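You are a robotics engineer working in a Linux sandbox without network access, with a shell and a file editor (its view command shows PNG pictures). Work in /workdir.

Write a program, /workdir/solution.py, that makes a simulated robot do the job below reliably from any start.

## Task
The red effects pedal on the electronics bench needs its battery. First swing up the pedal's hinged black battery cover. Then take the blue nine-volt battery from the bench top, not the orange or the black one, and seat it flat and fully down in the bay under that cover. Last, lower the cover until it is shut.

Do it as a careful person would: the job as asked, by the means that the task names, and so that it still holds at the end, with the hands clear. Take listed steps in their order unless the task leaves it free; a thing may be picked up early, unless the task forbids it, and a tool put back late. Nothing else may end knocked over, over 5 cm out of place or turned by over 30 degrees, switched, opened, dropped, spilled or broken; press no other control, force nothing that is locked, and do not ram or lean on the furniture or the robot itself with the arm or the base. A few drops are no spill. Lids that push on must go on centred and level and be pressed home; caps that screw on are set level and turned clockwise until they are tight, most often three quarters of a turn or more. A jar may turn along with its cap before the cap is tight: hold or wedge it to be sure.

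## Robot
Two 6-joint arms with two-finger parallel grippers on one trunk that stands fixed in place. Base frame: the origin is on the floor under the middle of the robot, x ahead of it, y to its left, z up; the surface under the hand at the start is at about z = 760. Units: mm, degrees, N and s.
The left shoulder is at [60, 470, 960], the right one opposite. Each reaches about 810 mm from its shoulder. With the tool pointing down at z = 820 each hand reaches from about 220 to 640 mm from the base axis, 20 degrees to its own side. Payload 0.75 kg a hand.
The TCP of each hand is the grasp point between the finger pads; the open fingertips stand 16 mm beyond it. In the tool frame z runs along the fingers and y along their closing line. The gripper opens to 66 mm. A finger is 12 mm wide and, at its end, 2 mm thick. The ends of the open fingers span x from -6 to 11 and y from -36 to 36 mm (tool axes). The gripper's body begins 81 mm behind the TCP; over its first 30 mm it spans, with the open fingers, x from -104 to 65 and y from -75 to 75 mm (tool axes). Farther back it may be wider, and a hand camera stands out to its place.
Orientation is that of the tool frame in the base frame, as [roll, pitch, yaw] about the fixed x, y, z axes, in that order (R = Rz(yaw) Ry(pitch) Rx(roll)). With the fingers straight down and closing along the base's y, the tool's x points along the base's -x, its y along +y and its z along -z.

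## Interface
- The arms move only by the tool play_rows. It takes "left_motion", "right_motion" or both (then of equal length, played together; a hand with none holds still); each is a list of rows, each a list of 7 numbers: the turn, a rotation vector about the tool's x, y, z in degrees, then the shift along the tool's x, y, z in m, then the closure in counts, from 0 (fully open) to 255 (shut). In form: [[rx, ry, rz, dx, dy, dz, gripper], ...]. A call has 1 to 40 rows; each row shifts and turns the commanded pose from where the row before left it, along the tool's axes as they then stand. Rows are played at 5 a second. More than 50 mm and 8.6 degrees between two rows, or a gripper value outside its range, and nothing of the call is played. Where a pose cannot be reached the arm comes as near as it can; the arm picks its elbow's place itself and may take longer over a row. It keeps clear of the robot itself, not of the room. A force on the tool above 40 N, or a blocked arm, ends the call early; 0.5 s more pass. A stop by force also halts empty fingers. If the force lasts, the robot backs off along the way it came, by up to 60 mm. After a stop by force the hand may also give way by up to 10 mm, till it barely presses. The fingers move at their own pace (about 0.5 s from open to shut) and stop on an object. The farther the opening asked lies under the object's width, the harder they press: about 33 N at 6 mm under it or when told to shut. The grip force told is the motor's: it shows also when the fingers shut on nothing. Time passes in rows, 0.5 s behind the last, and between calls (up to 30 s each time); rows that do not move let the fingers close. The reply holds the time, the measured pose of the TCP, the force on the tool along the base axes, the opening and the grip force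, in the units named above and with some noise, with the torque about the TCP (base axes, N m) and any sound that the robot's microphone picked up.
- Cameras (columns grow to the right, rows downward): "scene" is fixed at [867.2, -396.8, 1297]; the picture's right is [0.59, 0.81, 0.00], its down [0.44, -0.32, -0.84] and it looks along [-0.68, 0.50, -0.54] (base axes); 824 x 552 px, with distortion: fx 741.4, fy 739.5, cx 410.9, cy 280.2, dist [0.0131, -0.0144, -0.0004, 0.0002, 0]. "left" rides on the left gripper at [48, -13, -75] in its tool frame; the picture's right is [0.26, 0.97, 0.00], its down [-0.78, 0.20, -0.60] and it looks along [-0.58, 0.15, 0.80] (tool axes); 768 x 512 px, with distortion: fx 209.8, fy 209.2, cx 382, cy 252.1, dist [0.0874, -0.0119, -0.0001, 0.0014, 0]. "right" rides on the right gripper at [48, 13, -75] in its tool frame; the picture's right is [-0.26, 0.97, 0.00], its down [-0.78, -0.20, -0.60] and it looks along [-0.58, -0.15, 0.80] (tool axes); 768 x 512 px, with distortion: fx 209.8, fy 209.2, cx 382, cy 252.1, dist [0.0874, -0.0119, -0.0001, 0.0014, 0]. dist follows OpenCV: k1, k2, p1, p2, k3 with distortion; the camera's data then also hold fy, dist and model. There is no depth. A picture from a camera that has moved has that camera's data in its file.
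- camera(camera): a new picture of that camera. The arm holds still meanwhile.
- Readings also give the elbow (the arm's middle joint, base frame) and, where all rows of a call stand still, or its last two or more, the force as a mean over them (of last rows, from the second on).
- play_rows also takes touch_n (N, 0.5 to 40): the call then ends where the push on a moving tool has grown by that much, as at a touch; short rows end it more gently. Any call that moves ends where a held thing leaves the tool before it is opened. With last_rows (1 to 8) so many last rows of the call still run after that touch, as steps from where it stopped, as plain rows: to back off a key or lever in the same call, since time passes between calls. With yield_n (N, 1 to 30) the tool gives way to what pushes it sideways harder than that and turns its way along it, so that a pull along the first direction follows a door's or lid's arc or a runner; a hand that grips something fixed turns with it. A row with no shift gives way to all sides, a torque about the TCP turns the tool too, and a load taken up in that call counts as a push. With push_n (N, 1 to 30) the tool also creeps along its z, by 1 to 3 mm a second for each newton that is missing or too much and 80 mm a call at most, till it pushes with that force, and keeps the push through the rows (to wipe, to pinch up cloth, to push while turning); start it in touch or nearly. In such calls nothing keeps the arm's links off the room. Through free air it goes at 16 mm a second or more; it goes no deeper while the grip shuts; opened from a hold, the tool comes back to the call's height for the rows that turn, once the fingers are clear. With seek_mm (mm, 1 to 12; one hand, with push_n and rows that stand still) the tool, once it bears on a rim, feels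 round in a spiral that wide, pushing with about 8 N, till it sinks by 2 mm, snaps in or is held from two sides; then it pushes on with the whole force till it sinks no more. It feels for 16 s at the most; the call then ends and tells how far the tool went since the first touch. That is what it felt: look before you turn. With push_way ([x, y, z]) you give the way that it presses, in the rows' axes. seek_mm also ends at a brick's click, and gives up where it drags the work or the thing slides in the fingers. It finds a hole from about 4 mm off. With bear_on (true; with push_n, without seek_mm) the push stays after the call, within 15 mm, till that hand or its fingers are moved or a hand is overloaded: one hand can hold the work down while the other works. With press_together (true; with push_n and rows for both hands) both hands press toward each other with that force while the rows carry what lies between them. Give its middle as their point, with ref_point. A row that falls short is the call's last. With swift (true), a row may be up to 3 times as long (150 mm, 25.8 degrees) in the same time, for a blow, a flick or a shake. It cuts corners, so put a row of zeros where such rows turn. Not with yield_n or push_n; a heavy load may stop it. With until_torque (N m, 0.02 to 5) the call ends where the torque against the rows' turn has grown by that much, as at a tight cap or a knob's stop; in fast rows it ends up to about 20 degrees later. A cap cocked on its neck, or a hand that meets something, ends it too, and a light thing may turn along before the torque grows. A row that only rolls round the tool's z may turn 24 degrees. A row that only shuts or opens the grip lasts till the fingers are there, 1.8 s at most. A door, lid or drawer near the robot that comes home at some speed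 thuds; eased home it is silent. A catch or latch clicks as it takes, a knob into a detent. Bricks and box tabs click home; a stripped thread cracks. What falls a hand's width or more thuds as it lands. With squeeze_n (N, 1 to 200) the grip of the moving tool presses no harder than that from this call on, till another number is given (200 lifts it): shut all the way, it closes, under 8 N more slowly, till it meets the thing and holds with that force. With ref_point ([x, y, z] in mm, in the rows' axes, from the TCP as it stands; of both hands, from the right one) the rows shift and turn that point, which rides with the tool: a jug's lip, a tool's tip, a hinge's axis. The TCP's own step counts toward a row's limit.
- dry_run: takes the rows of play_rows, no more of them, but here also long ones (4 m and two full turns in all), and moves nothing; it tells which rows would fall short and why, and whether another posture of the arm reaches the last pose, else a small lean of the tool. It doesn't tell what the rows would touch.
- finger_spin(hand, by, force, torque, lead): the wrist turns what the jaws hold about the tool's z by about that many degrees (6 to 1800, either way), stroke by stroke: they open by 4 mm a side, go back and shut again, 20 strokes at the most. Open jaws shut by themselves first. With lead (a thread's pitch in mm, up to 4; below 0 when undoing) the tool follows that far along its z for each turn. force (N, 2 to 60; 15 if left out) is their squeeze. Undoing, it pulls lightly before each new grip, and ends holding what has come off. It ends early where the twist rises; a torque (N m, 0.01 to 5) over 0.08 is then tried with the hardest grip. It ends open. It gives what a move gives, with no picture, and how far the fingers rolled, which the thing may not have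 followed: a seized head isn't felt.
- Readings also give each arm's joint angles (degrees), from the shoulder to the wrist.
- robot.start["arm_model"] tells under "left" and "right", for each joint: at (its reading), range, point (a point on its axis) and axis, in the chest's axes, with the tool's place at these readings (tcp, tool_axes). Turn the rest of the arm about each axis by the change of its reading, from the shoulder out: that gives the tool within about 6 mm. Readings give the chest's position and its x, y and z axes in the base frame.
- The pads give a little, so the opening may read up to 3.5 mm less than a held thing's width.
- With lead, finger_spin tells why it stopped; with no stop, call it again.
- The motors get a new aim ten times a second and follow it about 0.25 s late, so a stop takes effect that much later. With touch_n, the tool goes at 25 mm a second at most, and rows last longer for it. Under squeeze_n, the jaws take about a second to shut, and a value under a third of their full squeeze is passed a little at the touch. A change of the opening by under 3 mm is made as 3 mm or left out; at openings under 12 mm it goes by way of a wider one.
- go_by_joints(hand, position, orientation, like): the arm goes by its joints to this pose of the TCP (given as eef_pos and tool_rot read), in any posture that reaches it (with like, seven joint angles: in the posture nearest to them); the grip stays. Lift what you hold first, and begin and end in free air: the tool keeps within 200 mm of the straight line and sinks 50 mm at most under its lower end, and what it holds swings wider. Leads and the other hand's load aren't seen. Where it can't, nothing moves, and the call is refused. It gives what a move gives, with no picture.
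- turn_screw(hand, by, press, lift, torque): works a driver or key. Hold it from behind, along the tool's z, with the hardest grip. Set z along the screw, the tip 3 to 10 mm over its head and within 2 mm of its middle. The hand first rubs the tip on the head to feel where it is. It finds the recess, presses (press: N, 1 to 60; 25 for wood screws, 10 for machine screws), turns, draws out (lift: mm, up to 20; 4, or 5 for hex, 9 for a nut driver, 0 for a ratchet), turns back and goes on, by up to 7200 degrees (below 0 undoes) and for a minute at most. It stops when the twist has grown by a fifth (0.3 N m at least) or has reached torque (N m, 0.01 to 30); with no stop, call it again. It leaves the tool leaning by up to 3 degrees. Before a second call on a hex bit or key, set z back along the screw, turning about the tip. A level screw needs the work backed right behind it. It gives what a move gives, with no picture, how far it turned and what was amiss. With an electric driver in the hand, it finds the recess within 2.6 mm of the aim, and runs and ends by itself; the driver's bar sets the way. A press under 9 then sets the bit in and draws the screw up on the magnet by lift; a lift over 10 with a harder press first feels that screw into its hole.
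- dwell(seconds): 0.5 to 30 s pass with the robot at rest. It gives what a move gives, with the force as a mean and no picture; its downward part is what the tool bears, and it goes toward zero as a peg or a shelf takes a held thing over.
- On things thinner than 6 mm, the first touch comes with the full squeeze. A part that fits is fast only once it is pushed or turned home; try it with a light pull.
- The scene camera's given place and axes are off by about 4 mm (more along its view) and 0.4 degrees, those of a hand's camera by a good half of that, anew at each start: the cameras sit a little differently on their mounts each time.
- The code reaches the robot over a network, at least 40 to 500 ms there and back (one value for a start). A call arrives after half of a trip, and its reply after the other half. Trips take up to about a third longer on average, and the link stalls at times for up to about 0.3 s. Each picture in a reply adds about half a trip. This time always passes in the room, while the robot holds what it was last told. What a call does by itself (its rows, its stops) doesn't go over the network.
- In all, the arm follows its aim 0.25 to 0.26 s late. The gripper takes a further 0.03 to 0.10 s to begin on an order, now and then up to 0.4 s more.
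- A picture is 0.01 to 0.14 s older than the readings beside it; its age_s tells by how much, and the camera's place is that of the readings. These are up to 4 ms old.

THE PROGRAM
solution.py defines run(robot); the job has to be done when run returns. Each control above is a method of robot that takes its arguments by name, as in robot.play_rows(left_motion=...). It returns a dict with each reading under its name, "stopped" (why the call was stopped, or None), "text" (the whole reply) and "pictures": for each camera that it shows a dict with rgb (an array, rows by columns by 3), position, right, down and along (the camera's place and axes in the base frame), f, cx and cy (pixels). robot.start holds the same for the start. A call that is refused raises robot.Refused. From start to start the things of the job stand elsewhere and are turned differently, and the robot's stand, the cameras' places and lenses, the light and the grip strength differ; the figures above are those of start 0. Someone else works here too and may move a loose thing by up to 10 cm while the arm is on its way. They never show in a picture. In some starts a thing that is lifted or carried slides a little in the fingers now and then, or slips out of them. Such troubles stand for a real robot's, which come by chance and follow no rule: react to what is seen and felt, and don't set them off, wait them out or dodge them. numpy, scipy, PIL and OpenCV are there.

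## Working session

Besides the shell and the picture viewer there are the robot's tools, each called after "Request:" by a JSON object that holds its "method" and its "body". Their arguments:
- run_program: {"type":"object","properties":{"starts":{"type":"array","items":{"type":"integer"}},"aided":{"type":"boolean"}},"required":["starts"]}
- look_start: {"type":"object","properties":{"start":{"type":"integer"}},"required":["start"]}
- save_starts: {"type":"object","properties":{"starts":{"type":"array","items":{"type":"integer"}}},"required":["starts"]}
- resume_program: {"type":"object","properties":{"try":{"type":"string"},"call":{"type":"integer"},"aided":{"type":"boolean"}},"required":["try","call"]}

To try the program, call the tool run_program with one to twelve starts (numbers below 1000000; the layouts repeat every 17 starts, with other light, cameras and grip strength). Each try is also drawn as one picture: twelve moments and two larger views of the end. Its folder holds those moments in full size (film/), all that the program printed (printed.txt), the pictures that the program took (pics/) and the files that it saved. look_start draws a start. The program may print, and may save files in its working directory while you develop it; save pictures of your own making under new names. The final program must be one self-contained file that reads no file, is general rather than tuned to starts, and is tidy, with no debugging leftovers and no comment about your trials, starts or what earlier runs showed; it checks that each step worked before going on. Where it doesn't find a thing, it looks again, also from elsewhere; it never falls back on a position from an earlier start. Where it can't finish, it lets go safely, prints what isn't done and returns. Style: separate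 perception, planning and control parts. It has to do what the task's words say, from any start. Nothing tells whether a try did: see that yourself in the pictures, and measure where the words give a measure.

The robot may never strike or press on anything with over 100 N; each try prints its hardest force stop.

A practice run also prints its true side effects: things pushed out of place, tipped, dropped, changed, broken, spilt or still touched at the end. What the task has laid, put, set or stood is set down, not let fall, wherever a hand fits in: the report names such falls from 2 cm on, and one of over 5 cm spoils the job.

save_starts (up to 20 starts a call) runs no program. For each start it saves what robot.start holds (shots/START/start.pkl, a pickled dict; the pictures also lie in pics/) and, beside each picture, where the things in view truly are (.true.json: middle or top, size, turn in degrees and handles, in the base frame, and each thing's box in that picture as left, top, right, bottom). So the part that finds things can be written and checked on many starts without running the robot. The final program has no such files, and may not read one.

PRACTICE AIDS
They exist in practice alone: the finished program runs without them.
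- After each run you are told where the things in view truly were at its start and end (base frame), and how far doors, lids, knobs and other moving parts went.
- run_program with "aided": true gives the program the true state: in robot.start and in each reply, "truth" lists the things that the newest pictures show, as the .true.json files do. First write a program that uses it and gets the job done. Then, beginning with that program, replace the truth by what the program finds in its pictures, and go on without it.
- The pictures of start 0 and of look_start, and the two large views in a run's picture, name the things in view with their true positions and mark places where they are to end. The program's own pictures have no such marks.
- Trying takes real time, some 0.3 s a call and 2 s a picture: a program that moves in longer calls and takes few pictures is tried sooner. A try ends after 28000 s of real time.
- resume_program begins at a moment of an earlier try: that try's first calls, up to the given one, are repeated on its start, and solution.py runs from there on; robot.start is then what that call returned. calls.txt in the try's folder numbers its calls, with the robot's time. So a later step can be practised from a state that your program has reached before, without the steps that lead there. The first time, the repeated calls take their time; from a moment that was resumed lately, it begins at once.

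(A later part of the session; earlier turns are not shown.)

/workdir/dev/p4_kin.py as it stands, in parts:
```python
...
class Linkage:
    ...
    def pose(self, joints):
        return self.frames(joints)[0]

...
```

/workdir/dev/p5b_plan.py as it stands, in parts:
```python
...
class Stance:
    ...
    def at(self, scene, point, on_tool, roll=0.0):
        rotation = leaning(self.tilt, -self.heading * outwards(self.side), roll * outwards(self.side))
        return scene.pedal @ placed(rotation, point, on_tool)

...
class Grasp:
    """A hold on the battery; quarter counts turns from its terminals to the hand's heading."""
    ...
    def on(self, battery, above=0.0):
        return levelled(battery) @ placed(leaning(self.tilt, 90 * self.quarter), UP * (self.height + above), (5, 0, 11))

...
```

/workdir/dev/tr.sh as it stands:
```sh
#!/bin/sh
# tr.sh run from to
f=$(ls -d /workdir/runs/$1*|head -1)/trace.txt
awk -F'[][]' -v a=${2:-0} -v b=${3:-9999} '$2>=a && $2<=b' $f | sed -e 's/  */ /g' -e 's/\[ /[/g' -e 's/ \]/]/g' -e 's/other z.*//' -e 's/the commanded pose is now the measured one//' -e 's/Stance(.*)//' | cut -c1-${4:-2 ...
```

```bash
cd /workdir; cat > dev/sum.sh <<'E'
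#!/bin/sh
for d in /workdir/runs/$1*; do echo "## $(basename $d)"; grep -E "TROUBLE|!!|== (pick|stage|insert|search|free_hand|open_cover|shut_cover)" $d/trace.txt | sed -e 's/  */ /g' -e 's/Grasp(side=//; s/, height.*)//; s/ t [0-9.]*$//; s/play_rows//; s/; the commanded pose.*//; s/(the readings.*//; s/(hand on.*//; s/== //; s/array//; s/quarter=/q/; s/tilt=/t/; s/ None \[.heard: / /' | cut -c1-110 | tr '\n' ' '; echo; echo "  pry pulses $(grep -c 'push . \[ *-0\. *-0\. *-2[16]' $d/trace.txt); press $(awk '/== shut_cover/{f=1} f&&/ push /{print $0}' $d/trace.txt | tail -1 | sed -e 's/\] at.*//' | awk '{print $NF}')"; done
E
chmod +x dev/sum.sh; dev/sum.sh 024; dev/tr.sh 024_start2 33 120 250 | grep -v -E "push|grip"
```

```text
## 024_start16
[0] open_cover [34] pick 'left', q0, t15 [45] stage (([385.2, -3.3, 768.5]), -90) [54] pick 'right', q1, t25 [68] insert -0.0 [85] shut_cover [95] !!  click'] 
  pry pulses 3; press -11.
## 024_start2
[0] open_cover [19] !!  stopped in row 4 (left hand): the force on the tool passed its limit at 40 N  [37] pick 'left', q1, t45 [40] TROUBLE the battery has moved [40] free_hand [45] pick 'right', q1, t55 [60] insert -0.0 [60] TROUBLE the right arm cannot reach far enough [60] free_hand [61] stage (([426.1, 137.6, 768.5]), 1) [73] pick 'right', q1, t55 [84] insert -0.0 [84] TROUBLE the right arm cannot reach far enough [84] free_hand [85] stage (([427.4, 139.3, 768.5]), 1) [97] pick 'right', q1, t55 [108] insert -0.0 [108] TROUBLE the right arm cannot reach far enough [108] free_hand [109] stage (([426.3, 140.7, 768.5]), 1) [121] pick 'left', q0, t45 [131] stage (([430.5, -16.3, 768.5]), -87) [131] TROUBLE the left arm cannot reach far enough [131] free_hand [132] stage (([428. , 138.5, 768.5]), 2) [144] pick 'right', q1, t55 [159] insert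 -0.0 [159] TROUBLE the right arm cannot reach far enough [159] free_hand [160] stage (([426.3, 138.3, 768.5]), 1) [172] pick 'right', q1, t55 [181] insert -0.0 [181] TROUBLE the right arm cannot reach far enough [181] free_hand [182] stage (([426.8, 138.7, 768.5]), 2) [194] pick 'left', q0, t35 [206] stage (([430.6, -17.6, 768.5]), -87) [215] pick 'right', q1, t25 [227] insert -0.0 [228] !!  stopped in row 10 (right hand): the held thing left the tool [228] TROUBLE the right arm was stopped on its way [228] free_hand [234] pick 'right', q1, t25 [247] insert -0.0 [274] shut_cover [284] !!  click'] 
  pry pulses 3; press -11.
## 024_start3
[0] open_cover [17] !!  stopped in row 4 (left hand): the force on the tool passed its limit at 40 N  [35] pick 'left', q1, t40 [47] insert 0.0 [48] !!  None ["left hand out of reach, approached as far as the arm can: row 31 (row 31: the arm can't take t [49] !!  None ["left hand out of reach, approached as far as the arm can: row 1 (row 1: the arm can't take tha [49] TROUBLE the left arm was stopped on its way [49] free_hand [50] stage (([445.2, 80.4, 768.5]), -138) [62] pick 'left', q1, t5 [71] stage (([382.7, 42.6, 768.5]), -89) [80] pick 'right', q1, t35 [96] insert -0.0 [112] shut_cover [121] !!  click'] 
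  pry pulses 3; press -11.
## 024_start9
[0] open_cover [34] pick 'right', q3, t25 [47] stage (([436.6, -47.6, 768.5]), -121) [57] pick 'left', q1, t55 [71] insert -1.5 [90] shut_cover [100] !!  click'] 
  pry pulses 3; press -11.
[33] go l 5 at [559. 10.6 135.1] miss [0.5 -0.5 1.5 0.2 -0.2 -0.2] touch
[35] go l 40 at [428. -29.7 128.6] miss [0.2 0.8 -3.6 0.3 0.2 -0.] 
[37] LOOK l ped 0.96/339 cov 0.83/92 bat 0.71/24 err [-0. -0. -0. 0.2 0.1 -0.] P [565.7 -60.8] 3.1 cover 95.3 B [-120.8 210.8 8.5] -92 0 || P [572.0, -55.0] 4.0 0 cover 95.2 B [-127.1 203.4 8.] -3 0
[37] == move_battery t 81.0
[37] == pick Grasp(side='left', quarter=1, tilt=45, height=3.5) t 81.0
[38] go l 11 at [430.3 145. 92.4] miss [-0.7 -1.9 -4.1 0.3 0.2 -0.2] 
[40] LOOK l ped 0.89/141 cov 0.69/18 bat 0.91/41 err [0. -0.2 0. 0.1 0.2 -0.3] P [568.3 -62.7] 3.2 cover 95.3 B [-130.9 203.8 8.5] -2 0 || P [572.0, -55.0] 4.0 0 cover 95.2 B [-127.1 203.4 8.] -3 0
[40] TROUBLE the battery has moved
[40] == free_hand t 93.2
[42] go l 5 at [397.5 147.9 126.7] miss [-0.5 -2. -1.8 0. -0.1 -0.2] touch
[43] go l 13 at [430.4 -28.7 123.8] miss [0.9 -1.5 1.2 -0.5 -0.5 0.] 
[45] LOOK l ped 0.97/342 cov 0.89/93 bat 0.97/28 err [-0.1 0. -0.1 -0.1 -0. -0.1] P [565.3 -61.4] 2.9 cover 95.6 B [-130.3 202.5 8.5] -2 0 || P [572.0, -55.0] 4.0 0 cover 95.2 B [-127.1 203.4 8.] -3 0
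[45] == move_battery t 104.0
[45] == pick Grasp(side='right', quarter=1, tilt=55, height=6.5) t 104.0
[46] go l 13 at [299.2 269.4 245.6] miss [0.8 0.6 -5.6 1. 0.6 0.4] 
[47] go r 13 at [430.7 -69.9 120.] miss [-0.3 1.8 5. 0.6 -0.3 0.] 
[49] LOOK r ped 0.92/242 cov 0.89/99 bat 1.00/50 err [0. 0. 0. -0.2 0.1 -0.1] P [567.3 -60.4] 2.7 cover 95.7 B [-129.5 204.3 8.5] -2 0 || P [572.0, -55.0] 4.0 0 cover 95.2 B [-127.1 203.4 8.] -3 0
[50] go r 36 at [427.8 132.4 82.3] miss [0.6 -0.8 8.1 1.2 -0.1 -0.2] 
[52] LOOK r ped 0.00/0 cov 0.00/0 bat 1.00/64 err [0. 0.2 0.2 -0. 0. 0.] P [567.3 -60.4] 2.7 cover 95.7 B [-131.6 205.3 8.5] -2 0 || P [572.0, -55.0] 4.0 0 cover 95.2 B [-127.1 203.4 8.] -3 0
[54] go r 2 at [427.5 131.4 45.3] miss [-1.2 1. 6.1 0.8 0. 0.2] 
[55] settle r 1 [-0.6 0.6 0.5 -1.2 -0.4 -1.]
[57] LOOK r ped 0.00/0 cov 0.00/0 bat 0.98/63 err [-0. 0. 0. -0.1 -0. -0.1] P [567.3 -60.4] 2.7 cover 95.7 B [-130.9 204.2 8.5] -2 0 || P [572.0, -55.0] 4.0 0 cover 95.2 B [-127.1 203.4 8.] -3 0
[58] go r 6 at [428.8 132.7 27.7] miss [-1.8 -1.3 -2.3 -0.2 0.3 0.1] 
[59] settle r 1 [0.3 0.9 1.1 0.9 -0.2 -0.3]
[60] == insert -0.0 t 135.9
[60] TROUBLE the right arm cannot reach far enough
[60] == free_hand t 135.9
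[61] == stage (array([426.1, 137.6, 768.5]), 1) t 137.0
[62] go r 8 at [424.2 128. 39.5] miss [2.2 2.3 8.7 0.5 -0.4 0.1] 
[65] go r 5 at [426.6 131.1 24.4] miss [-0.7 -0.4 -2.4 -0.4 0. -0.1] touch
[66] == let_go 0 14 t 145.4
[69] go r 5 at [426.3 131.1 49.6] miss [0.5 0.7 5.9 0.3 -0.4 0.1] touch
[71] go r 37 at [430.3 -66.7 125.8] miss [2.1 -0. -0.8 -0.2 -0.3 -0.2] 
[73] LOOK r ped 0.93/248 cov 0.90/100 bat 1.00/37 err [-0. -0.3 -0.2 0. -0.1 0.1] P [567.4 -60.1] 2.8 cover 95.6 B [-129.8 205.6 8.5] -2 0 || P [572.0, -55.0] 4.0 0 cover 95.2 B [-127. 205.4 8.] -3 0
[73] == move_battery t 160.6
[73] == pick Grasp(side='right', quarter=1, tilt=55, height=6.5) t 160.6
[74] go r 36 at [426.3 133.7 90.2] miss [1.5 -0.8 0.2 -0. 0.2 -0.3] 
[76] LOOK r ped 0.00/0 cov 0.00/0 bat 0.98/57 err [0. 0.2 0.2 -0. 0. 0.] P [567.4 -60.1] 2.8 cover 95.6 B [-131.3 206.9 8.5] -1 0 || P [572.0, -55.0] 4.0 0 cover 95.2 B [-127. 205.4 8.] -3 0
[78] go r 3 at [427.6 135.3 50.5] miss [-1.2 -1.3 0.9 0.1 -0.1 -0.] 
[80] settle r 2 [-0.7 -0.2 -1.4 0.2 -0.9 -0.6]
[82] LOOK r ped 0.00/0 cov 0.00/0 bat 0.98/63 err [-0. 0. 0. -0.1 -0. -0.1] P [567.4 -60.1] 2.8 cover 95.6 B [-130.7 206.1 8.5] -2 0 || P [572.0, -55.0] 4.0 0 cover 95.2 B [-127. 205.4 8.] -3 0
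[83] go r 6 at [427.6 133.2 26.5] miss [-0.6 0.1 -1. -0.2 0.2 0.] 
[83] settle r 0 [-0.6 0.1 -1. -0.2 0.2 0.]
[84] == insert -0.0 t 183.3
[84] TROUBLE the right arm cannot reach far enough
[84] == free_hand t 183.3
[85] == stage (array([427.4, 139.3, 768.5]), 1) t 184.4
[86] go r 8 at [426.7 131.8 44.5] miss [0.8 1.3 5.6 0.4 -0.3 0.] 
[89] go r 6 at [426.2 134. 26.5] miss [1. -0.4 -2.6 -0.4 -0.1 -0.3] touch
[90] == let_go 0 14 t 193.5
[93] go r 5 at [425.3 132.2 51.4] miss [1.3 1.7 4.2 0.3 -0.2 0.] touch
[95] go r 38 at [428.7 -68.3 126.6] miss [3.9 1.7 -1.6 -0.3 -0.6 -0.2] 
[97] LOOK r ped 0.94/248 cov 0.91/101 bat 1.00/39 err [-0. -0.2 -0.2 0.1 -0.1 0.1] P [567.5 -59.8] 2.8 cover 95.6 B [-130.5 207.5 8.5] -2 0 || P [572.0, -55.0] 4.0 0 cover 95.2 B [-127.9 206.4 8.] -2 0
[97] == move_battery t 208.9
[97] == pick Grasp(side='right', quarter=1, tilt=55, height=6.5) t 208.9
[98] go r 36 at [427.2 134.7 88.7] miss [-0.1 0.2 1.7 -0.1 0.3 -0.2] 
[100] LOOK r ped 0.00/0 cov 0.00/0 bat 0.98/58 err [0. 0.2 0.2 -0. 0. 0.] P [567.5 -59.8] 2.8 cover 95.6 B [-131.9 208.7 8.5] -1 0 || P [572.0, -55.0] 4.0 0 cover 95.2 B [-127.9 206.4 8.] -2 0
[102] go r 3 at [427.7 136.2 52.5] miss [-1.9 -0.2 -1. -0. -0. -0.] 
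[103] settle r 1 [-0.2 1.2 -0.3 0.7 -0.3 -0.6]
[105] LOOK r ped 0.00/0 cov 0.00/0 bat 0.98/63 err [-0. 0.1 0. -0.1 -0. -0.] P [567.5 -59.8] 2.8 cover 95.6 B [-131.4 207.2 8.5] -1 0 || P [572.0, -55.0] 4.0 0 cover 95.2 B [-127.9 206.4 8.] -2 0
[106] go r 6 at [426.7 136.2 28.6] miss [-0.3 -1.6 -3.2 -0.4 0.3 0.] 
[107] settle r 1 [-0.6 0.3 -1.3 0.7 0.2 0.2]
[108] == insert -0.0 t 231.8
[108] TROUBLE the right arm cannot reach far enough
[108] == free_hand t 231.8
[109] == stage (array([426.3, 140.7, 768.5]), 1) t 232.8
[110] go r 8 at [424.6 133.5 43.9] miss [1.7 1.5 7. 0.4 -0.3 -0.2] 
[113] go r 5 at [427.5 135.7 26.8] miss [-1.5 -0.3 -2.3 -0.4 0.1 -0.1] touch
[114] == let_go 0 14 t 241.2
[117] go r 5 at [428.1 136.4 56.5] miss [0.2 0.1 1.9 -0. 0. 0.1] touch
[119] go r 37 at [431.6 -67.1 126.6] miss [1.1 0.7 -1.6 -0.4 -0.4 -0.4] 
```

```bash
cd /workdir/dev; ls; cat build.sh; wc -l p*.py; cat p4_kin.py p5a_room.py
```

```text
an1.py
an10.py
an2.py
an3.py
an4.py
an5.py
an6.py
an7.py
an8.py
an9.py
arm1.py
base0.py
build.sh
cal1.py
cal2.py
cal3.py
cam0.py
dbg.py
e1.py
e2.py
e3.py
e4.py
e5.py
e6.py
e7.py
e8.py
e9.py
geo0.py
kin0.py
lib.py
mont.py
old
p0_head.py
p1_model.py
p2_see.py
p3_scene.py
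p4_kin.py
p5a_room.py
p5b_plan.py
p6_arm.py
p7_job.py
rep.py
sim1.py
sum.sh
t.py
t1.py
t10.py
t11.py
t12.py
t13.py
t2.py
t3.py
t4.py
t5.py
t6.py
t7.py
t8.py
t9.py
ta.py
tb.py
tr.sh
x0.py
x1.py
x2.py
#!/bin/sh
cd /workdir/dev
python3 - "$@" <<'P'
import sys
parts=['p0_head','p1_model','p2_see','p3_scene','p4_kin','p5a_room','p5b_plan','p6_arm','p7_job']
s='\n\n\n'.join(open(p+'.py').read().strip('\n') for p in parts)+'\n'
open('lib.py','w').write(s)
for x in sys.argv[1:]: s+=open(x+'.py').read()
open('../solution.py','w').write(s)
compile(s,'solution.py','exec'); print(len(s.split('\n')),'lines')
P
   96 p0_head.py
   57 p1_model.py
  268 p2_see.py
  238 p3_scene.py
  105 p4_kin.py
   41 p5a_room.py
  247 p5b_plan.py
  199 p6_arm.py
  324 p7_job.py
 1575 total
# ---------------------------------------------------------------------------
# Planning
# ---------------------------------------------------------------------------

SIDES = ("left", "right")
JOINTS = [0, 1, 3, 4, 5, 6]
STRADDLE = 66        # opening of the fingers astride the cover
UPRIGHT = 94.0       # cover angle for putting the battery in
BEHIND = 25.0        # degrees by which a finger starts behind the cover
HOVER = 26.0         # height of the last look before a grasp
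CARRY = 24.0         # height at which the battery is carried
GATE = -120.0        # x, in the pedal's frame, from which the battery goes in
REGRASP_COST = 7.0


class Trouble(Exception):
    """A step cannot be done."""


class Linkage:
    """The kinematics of one arm."""

    def __init__(self, start, side):
        model = start["arm_model"][side]
        chest = Pose(start["chest position"])
        self.zero = np.array(model["at"], float)[JOINTS]
        self.low, self.high = np.array(model["range"], float)[JOINTS].T
        self.points = chest(np.array(model["point"])[JOINTS])
        self.axes = unit(np.array(model["axis"])[JOINTS])
        self.tool = chest @ Pose(model["tcp"], Rotation.from_matrix(np.array(model["tool_axes"]).T).as_matrix())

    def corrected(self, errors):
        """The same arm, with each joint turned farther than it reads by its error."""
        other = copy.copy(self)
        other.zero = self.zero - errors
        return other

    def frames(self, joints):
        """The tool's pose, and a point and the direction of each joint's axis."""
        frame, points, axes = Pose(), [], []
        for point, axis, change in zip(self.points, self.axes, joints - self.zero):
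            points.append(frame(point))
            axes.append(frame.R @ axis)
            spin = turn(axis * change)
            frame = frame @ Pose(point - spin @ point, spin)
        return frame @ self.tool, np.array(points), np.array(axes)

    def pose(self, joints):
        return self.frames(joints)[0]

    def jacobian(self, joints):
        """The tool's pose, and its shift and turn for a degree of each joint."""
        tool, points, axes = self.frames(joints)
        return tool, np.vstack([np.radians(np.cross(axes, tool.p - points)).T, axes.T])

    def solve(self, target, seed):
        """The joint angles near seed that reach the target, or None."""
        joints = np.array(seed, float)
        weight = np.array([1, 1, 1, 3, 3, 3])
        for _ in range(30):
            tool, slopes = self.jacobian(joints)
            error, slopes = tool.step_to(target) * weight, slopes * weight[:, None]
            if np.abs(error).max() < 0.01:
                return joints
            change = np.linalg.solve(slopes.T @ slopes + 1e-3 * np.eye(6), slopes.T @ error)
            joints += change * min(1, 25 / np.abs(change).max())
        return None

    def posture(self, target):
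        """The joint angles for a target with the elbow up and the wrist bent down."""
        wrist = target(self.tool.inverse()(self.points[4]))
        if np.linalg.norm(wrist - self.points[1]) > 600:
            return None
        ahead, home = wrist - self.points[0], self.points[4] - self.points[0]
        swing = np.degrees(np.arctan2(ahead[1], ahead[0]) - np.arctan2(home[1], home[0]))
        seed = np.array([self.zero[0] + swing * self.axes[0, 2], 45, 70, 0, 60, 0])
        seed[5] = turn_of(self.pose(seed).R.T @ target.R)[2] * np.sign(self.axes[5] @ self.tool.R[:, 2])
        joints = self.solve(target, seed)
        if joints is not None and wrap(joints[4]) < 0:
            joints[3:] = joints[3] + 180, -joints[4], joints[5] + 180
        return None if joints is None else wrap(joints)

    def line(self, joints, target, step):
        """Joint angles along the straight way to the target, or None."""
        start = self.pose(joints)
        change = start.step_to(target)
        count = int(np.ceil(max(np.linalg.norm(change[:3]) / step, np.linalg.norm(change[3:]) / (0.3 * step), 1)))
        path = [joints]
        for index in range(1, count + 1):
            path.append(self.solve(start.nudged(change * index / count), path[-1]))
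            if path[-1] is None or (path[-1] < self.low).any() or (path[-1] > self.high + 0.5).any():
                return None
        return path[1:]


def leaning(tilt, heading, roll=0.0):
    """A tool that points down, leans by tilt towards heading and has its camera underneath."""
    return turn((0, 0, heading)) @ turn((0, 180 - tilt, 0)) @ turn((0, 0, roll))


def placed(rotation, point, on_tool=(0, 0, 0)):
    """The tool's pose that brings a point of the tool to a place."""
    return Pose(np.asarray(point, float) - rotation @ np.asarray(on_tool, float), rotation)


@lru_cache
def hand_points(opening, up_to=16.0):
    """Points on a hand, in the tool's frame, no farther along the fingers than up_to."""
    parts = [box_points(low, high, 15) for low, high in HAND_BOXES]
    for z in np.linspace(up_to, -80, 18):
        back, front, thick = (np.interp(z, FINGER_SECTIONS[:, 0], sizes) for sizes in FINGER_SECTIONS.T[1:])
        finger = box_points((back, opening / 2, z), (front, opening / 2 + thick, z), 9)
        parts += [finger, finger * (1, -1, 1)]
    return np.vstack(parts)


class Room:
    """What a hand has to keep clear of."""

    def __init__(self, scene, other_hand=None):
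        self.scene = replace(scene, battery=None) if scene.held else scene
        self.other_hand = None if other_hand is None else cKDTree(other_hand)

    def clearance(self, points):
        """The distance to the bench, to the things of the job and to the other hand."""
        gaps = [points[:, 2].min() - BENCH_Z]
        for blocks, pose in zip(self.scene.blocks(), self.scene.poses()):
            local = pose.inverse()(points)
            for block in blocks:
                outside = np.maximum(np.maximum(block.low - local, local - block.high), 0)
                gaps.append(np.sqrt((outside * outside).sum(1).min()))
        if self.other_hand is not None:
            gaps.append(self.other_hand.query(points, distance_upper_bound=60)[0].min() - 12)
        return min(gaps)

    def headroom(self, points):
        """The distance to where other things may stand: beside the pedal, and higher farther off."""
        x, y, z = self.scene.pedal.inverse()(points).T
        height = 40 + np.clip(1.5 * (np.maximum(np.abs(y) - 130, x - 70)), 0, 160)
        return np.maximum(z - height, -85 - x).min()


def comfort(joints):
    """How many degrees a posture has to spare before it gets awkward."""
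    return min(2 * (69.3 - joints[1]), joints[2] - 30, 115 - abs(joints[3]),
               joints[4] - 12, 122 - joints[4], 170 - abs(joints[5]))
```

```bash
cd /workdir/dev; cat p5b_plan.py
```

```text
def strain(linkage, room, poses, opening, up_to=16.0):
    """How poorly some poses suit an arm; infinite if one is out of reach or in collision."""
    worst = 0.0
    for pose in poses:
        joints = linkage.posture(pose)
        if joints is None or comfort(joints) <= 0:
            return np.inf
        points = pose(hand_points(opening, up_to))
        clearance = room.clearance(points)
        if clearance <= 0.3:
            return np.inf
        worst = max(worst, 40 / (comfort(joints) + 1) + 20 / (clearance + 2) + 0.15 * max(0, -room.headroom(points)))
    return worst


def cheapest(options, what):
    """The best of some (cost, choice) pairs."""
    cost, choice = min(options, key=lambda option: option[0], default=(np.inf, None))
    if not np.isfinite(cost):
        raise Trouble(f"there is no way to {what}")
    return choice


def route(linkage, room, joints, target, opening):
    """Joint angles from here to a target, by way of a raised arm where something is in between."""
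    end = linkage.posture(target)
    if end is None:
        raise Trouble("a place is out of reach")

    def gap(posture):
        points = linkage.pose(posture)(hand_points(opening))
        return min(room.clearance(points), room.headroom(points) + 10)

    def between(*postures):
        return [step for a, b in zip(postures, postures[1:])
                for step in np.linspace(a, b, int(np.abs(b - a).max() / 4) + 2)[1:] if np.abs(b - a).max() > 0]

    best, first, last = None, gap(joints), gap(end)
    for shoulder, elbow in ((0, 0), (4, 2), (8, 8), (12, 8), (16, 16), (25, 22), (35, 35)):
        lift = np.array([0, -shoulder, elbow, 0, 0, 0])
        path = between(joints, joints + lift, end + lift, end) or [end]
        places = np.array([linkage.pose(posture).p for posture in [joints] + path])
        wanted = np.minimum(first + 0.15 * np.linalg.norm(places - places[0], axis=1),
                            last + 0.15 * np.linalg.norm(places - places[-1], axis=1))[1:]
        spare = min(gap(posture) - min(want - 3, 22) for posture, want in zip(path, wanted))
        if spare >= 0:
            return path
        best = max(best or (spare, path), (spare, path), key=lambda option: option[0])
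    return best[1]


def outwards(side):
    return 1 if side == "left" else -1


def rest_pose(side):
    return Pose((300, 270 * outwards(side), 1000), leaning(0, -20 * outwards(side)))


def search_poses(side):
    """High places from which a hand's camera overlooks the bench."""
    return [Pose((340, across * outwards(side), 990), leaning(0, -heading * outwards(side)))
            for across, heading in ((70, 20), (220, 0))]


def plan_lookout(linkage, side, scene):
    """A pose in front of the pedal and well above it."""
    return cheapest(((strain(linkage, Room(scene), [pose], 66) + 0.02 * abs(across) + 0.1 * tilt + 0.05 * heading, pose)
                     for across, tilt, heading in itertools.product((0, 40, 80), (38, 48), (15, 30))
                     for pose in [scene.pedal @ Pose((-135, across * outwards(side), 125),
                                                     leaning(tilt, -heading * outwards(side)))]), "look at the pedal")


@dataclass
class Stance:
    """How one hand leans as it comes at the cover from the side."""

    side: str
    tilt: float
    heading: float

    def at(self, scene, point, on_tool, roll=0.0):
        rotation = leaning(self.tilt, -self.heading * outwards(self.side), roll * outwards(self.side))
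        return scene.pedal @ placed(rotation, point, on_tool)

    @property
    def lifter(self):
        """The point of the finger that goes under the tab."""
        return np.array([-4, -STRADDLE / 2 * outwards(self.side), 4])

    @property
    def presser(self):
        """The tip of the finger that holds the pedal down."""
        return np.array([10, (STRADDLE / 2 + 1) * outwards(self.side), 16])

    def astride(self, scene, angle, gap=0.0):
        """With one finger under the cover's tab and the other over the cover near its hinge."""
        roll = np.interp(angle, (0, 20, 50), (20.5, 18, 0)) + gap * np.interp(angle, (0, 20), (1.8, 0))
        depth = np.interp(angle, (50, 90), (3.3, 6)) + gap
        return self.at(scene, cover_pose(angle)((-72.5, 15 * outwards(self.side), -depth)), self.lifter, roll)

    def behind_cover(self, scene, angle):
        """With shut fingers against the cover's outer face."""
        along, across = np.interp(angle, (10, 70), (62, 57)), np.interp(angle, (10, 70), (10, 28))
        return self.at(scene, cover_pose(angle)((-along, across * outwards(self.side), 0.3)), (10, 0, 16))


def plan_opening(linkages, scene):
    """The stance that levers the cover out of its catch and swings it up."""
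    options = []
    for stance in itertools.starmap(Stance, itertools.product(linkages, (56, 60, 64), range(60, 81, 5))):
        linkage, entry = linkages[stance.side], stance.astride(scene, 0, 3)
        cost = strain(linkage, Room(replace(scene, cover=0.0)), [entry, entry @ Pose((0, 0, -20))], STRADDLE)
        if np.isfinite(cost):
            cost += 0.5 * max(strain(linkage, Room(replace(scene, cover=angle)), [stance.astride(scene, angle, 6)], STRADDLE)
                              for angle in (50, UPRIGHT))
        options.append((cost + 0.25 * abs(stance.tilt - 62) + 0.1 * abs(stance.heading - 75), stance))
    return cheapest(options, "open the cover")


def plan_shutting(linkages, scene):
    """The stance that reaches behind the cover and lowers it."""
    options = []
    for side, tilt, heading in itertools.product(linkages, range(45, 66, 5), range(50, 81, 5)):
        stance = Stance(side, tilt, heading)
        shut = stance.behind_cover(scene, 0)
        cost = (strain(linkages[side], Room(scene), [stance.behind_cover(scene, scene.cover + BEHIND)], 0)
                + strain(linkages[side], Room(replace(scene, cover=0.0)), [shut], 0, -12.0))
        if np.isfinite(cost):
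            options.append((cost + max(0, linkages[side].posture(shut)[1] - 60), stance))
    return cheapest(options, "shut the cover")


def levelled(battery):
    """A battery's pose, turned the least that lays it on a broad face."""
    return Pose.flat(*battery.p, battery.yaw)


def in_bay(scene, skew=0.0):
    """The pose of a seated battery, with its terminals towards the contacts."""
    return scene.pedal @ Pose.flat(*(BAY_FLOOR + UP * BATTERY_SIZE[2] / 2), skew - 90)


def has_moved(before, after):
    """Whether a thing is so far from where it was that a plan for it has to be made anew."""
    return np.linalg.norm(after.p - before.p) > 20 or abs(wrap(after.yaw - before.yaw)) > 15


def is_open(scene):
    return scene.cover > UPRIGHT - 6


def is_shut(scene):
    return scene.cover < 1.4


def is_seated(scene):
    if not scene.is_loaded():
        return False
    battery = scene.pedal.inverse() @ scene.battery
    off = np.abs(battery.p - BAY_FLOOR - UP * BATTERY_SIZE[2] / 2)
    return (off < (5, 6, 3.5)).all() and battery.tilt < 7 and abs(np.cos(np.radians(battery.yaw))) < 0.3


@dataclass
class Grasp:
    """A hold on the battery; quarter counts turns from its terminals to the hand's heading."""

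    side: str
    quarter: int
    tilt: float
    height: float = 3.5

    @property
    def width(self):
        return BATTERY_SIZE[0 if self.quarter % 2 else 1]

    @property
    def opening(self):
        return self.width + 14

    def on(self, battery, above=0.0):
        return levelled(battery) @ placed(leaning(self.tilt, 90 * self.quarter), UP * (self.height + above), (5, 0, 11))

    def strain(self, linkages, scene, battery):
        return strain(linkages[self.side], Room(replace(scene, battery=None)),
                      [self.on(battery), self.on(battery, HOVER)], self.width + 6, 10.0)


def seating_grasps(linkages, scene):
    """The grasps that can set the battery into the bay: (strain, grasp, skew)."""
    found = []
    for side, tilt in itertools.product(linkages, range(25, 61, 5)):
        grasp = Grasp(side, 1, tilt, 6.5)
        cost, skew = min((strain(linkages[side], Room(replace(scene, battery=None)),
                                 [grasp.on(in_bay(scene, skew), above) for above in (0, 20)], 45, -45.0)
                          + 2 * abs(skew) + 0.1 * tilt, skew) for skew in np.array([0, -1.5, -3]) * outwards(side))
        if np.isfinite(cost):
            found.append((cost, grasp, skew))
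    return found


def plan_transfer(linkages, scene):
    """The next grasp, and either the skew in the bay or a pose on the bench to regrasp from."""
    seatings = seating_grasps(linkages, scene)

    def seating_from(battery):
        return min(((cost + grasp.strain(linkages, scene, battery), (grasp, skew)) for cost, grasp, skew in seatings),
                   key=lambda option: option[0], default=(np.inf, None))

    options = [seating_from(scene.battery)]
    easiest = min((cost for cost, _, _ in seatings), default=np.inf)
    if options[0][0] > easiest + REGRASP_COST:
        grasps = [Grasp(*choice) for choice in itertools.product(linkages, range(4), range(5, 46, 10))]
        picks = sorted(((grasp.strain(linkages, scene, scene.battery), grasp) for grasp in grasps),
                       key=lambda option: option[0])[:12]
        for x, y, yaw in itertools.product((-135, -185), (-50, 0, 50), range(-150, -29, 30)):
            stage = scene.pedal @ Pose.flat(x, y, BATTERY_SIZE[2] / 2, yaw)
            onward = seating_from(stage)[0] + REGRASP_COST + 0.01 * np.linalg.norm(stage.p - scene.battery.p)
            for cost, grasp in picks:
                cost += 0.01 * abs(wrap(stage.yaw - scene.battery.yaw))
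                if cost + onward < min(option[0] for option in options):
                    options.append((max(cost, grasp.strain(linkages, scene, stage)) + onward, (grasp, stage)))
    return cheapest(options, "take the battery")


def before_pedal(scene, battery):
    """A battery's pose, levelled and drawn back until it is in front of the pedal."""
    return levelled(battery).shifted(scene.pedal.R[:, 0] * min(0, GATE - scene.pedal.inverse()(battery.p)[0]))


def on_bench(battery):
    return Pose.flat(*battery.p[:2], BENCH_Z + BATTERY_SIZE[2] / 2, battery.yaw)


def carrying_way(scene, side, grip, start, goal):
    """Tool poses that lift the battery, draw it clear of the pedal and bring it to a goal.

    grip is the battery's pose in the tool's frame. The hand turns by way of the
    heading that points away from its shoulder, which keeps the wrist in range.
    """
    lifted = on_bench(start).shifted(UP * (CARRY + (BAY_FLOOR[2] if scene.is_over_pedal(start.p) else 0)))
    drawn = before_pedal(scene, lifted)
    first, last = (wrap(Pose(R=pose.R @ grip.R.T @ leaning(0, 0).T).yaw + 50 * outwards(side)) for pose in (drawn, goal))
    swing = [Pose.flat(*(drawn.p + share * (goal.p - drawn.p)), drawn.yaw + share * (last - first))
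             for share in (0.25, 0.5, 0.75)]
    return [pose @ grip.inverse() for pose in (lifted, drawn, *swing, goal)]
```

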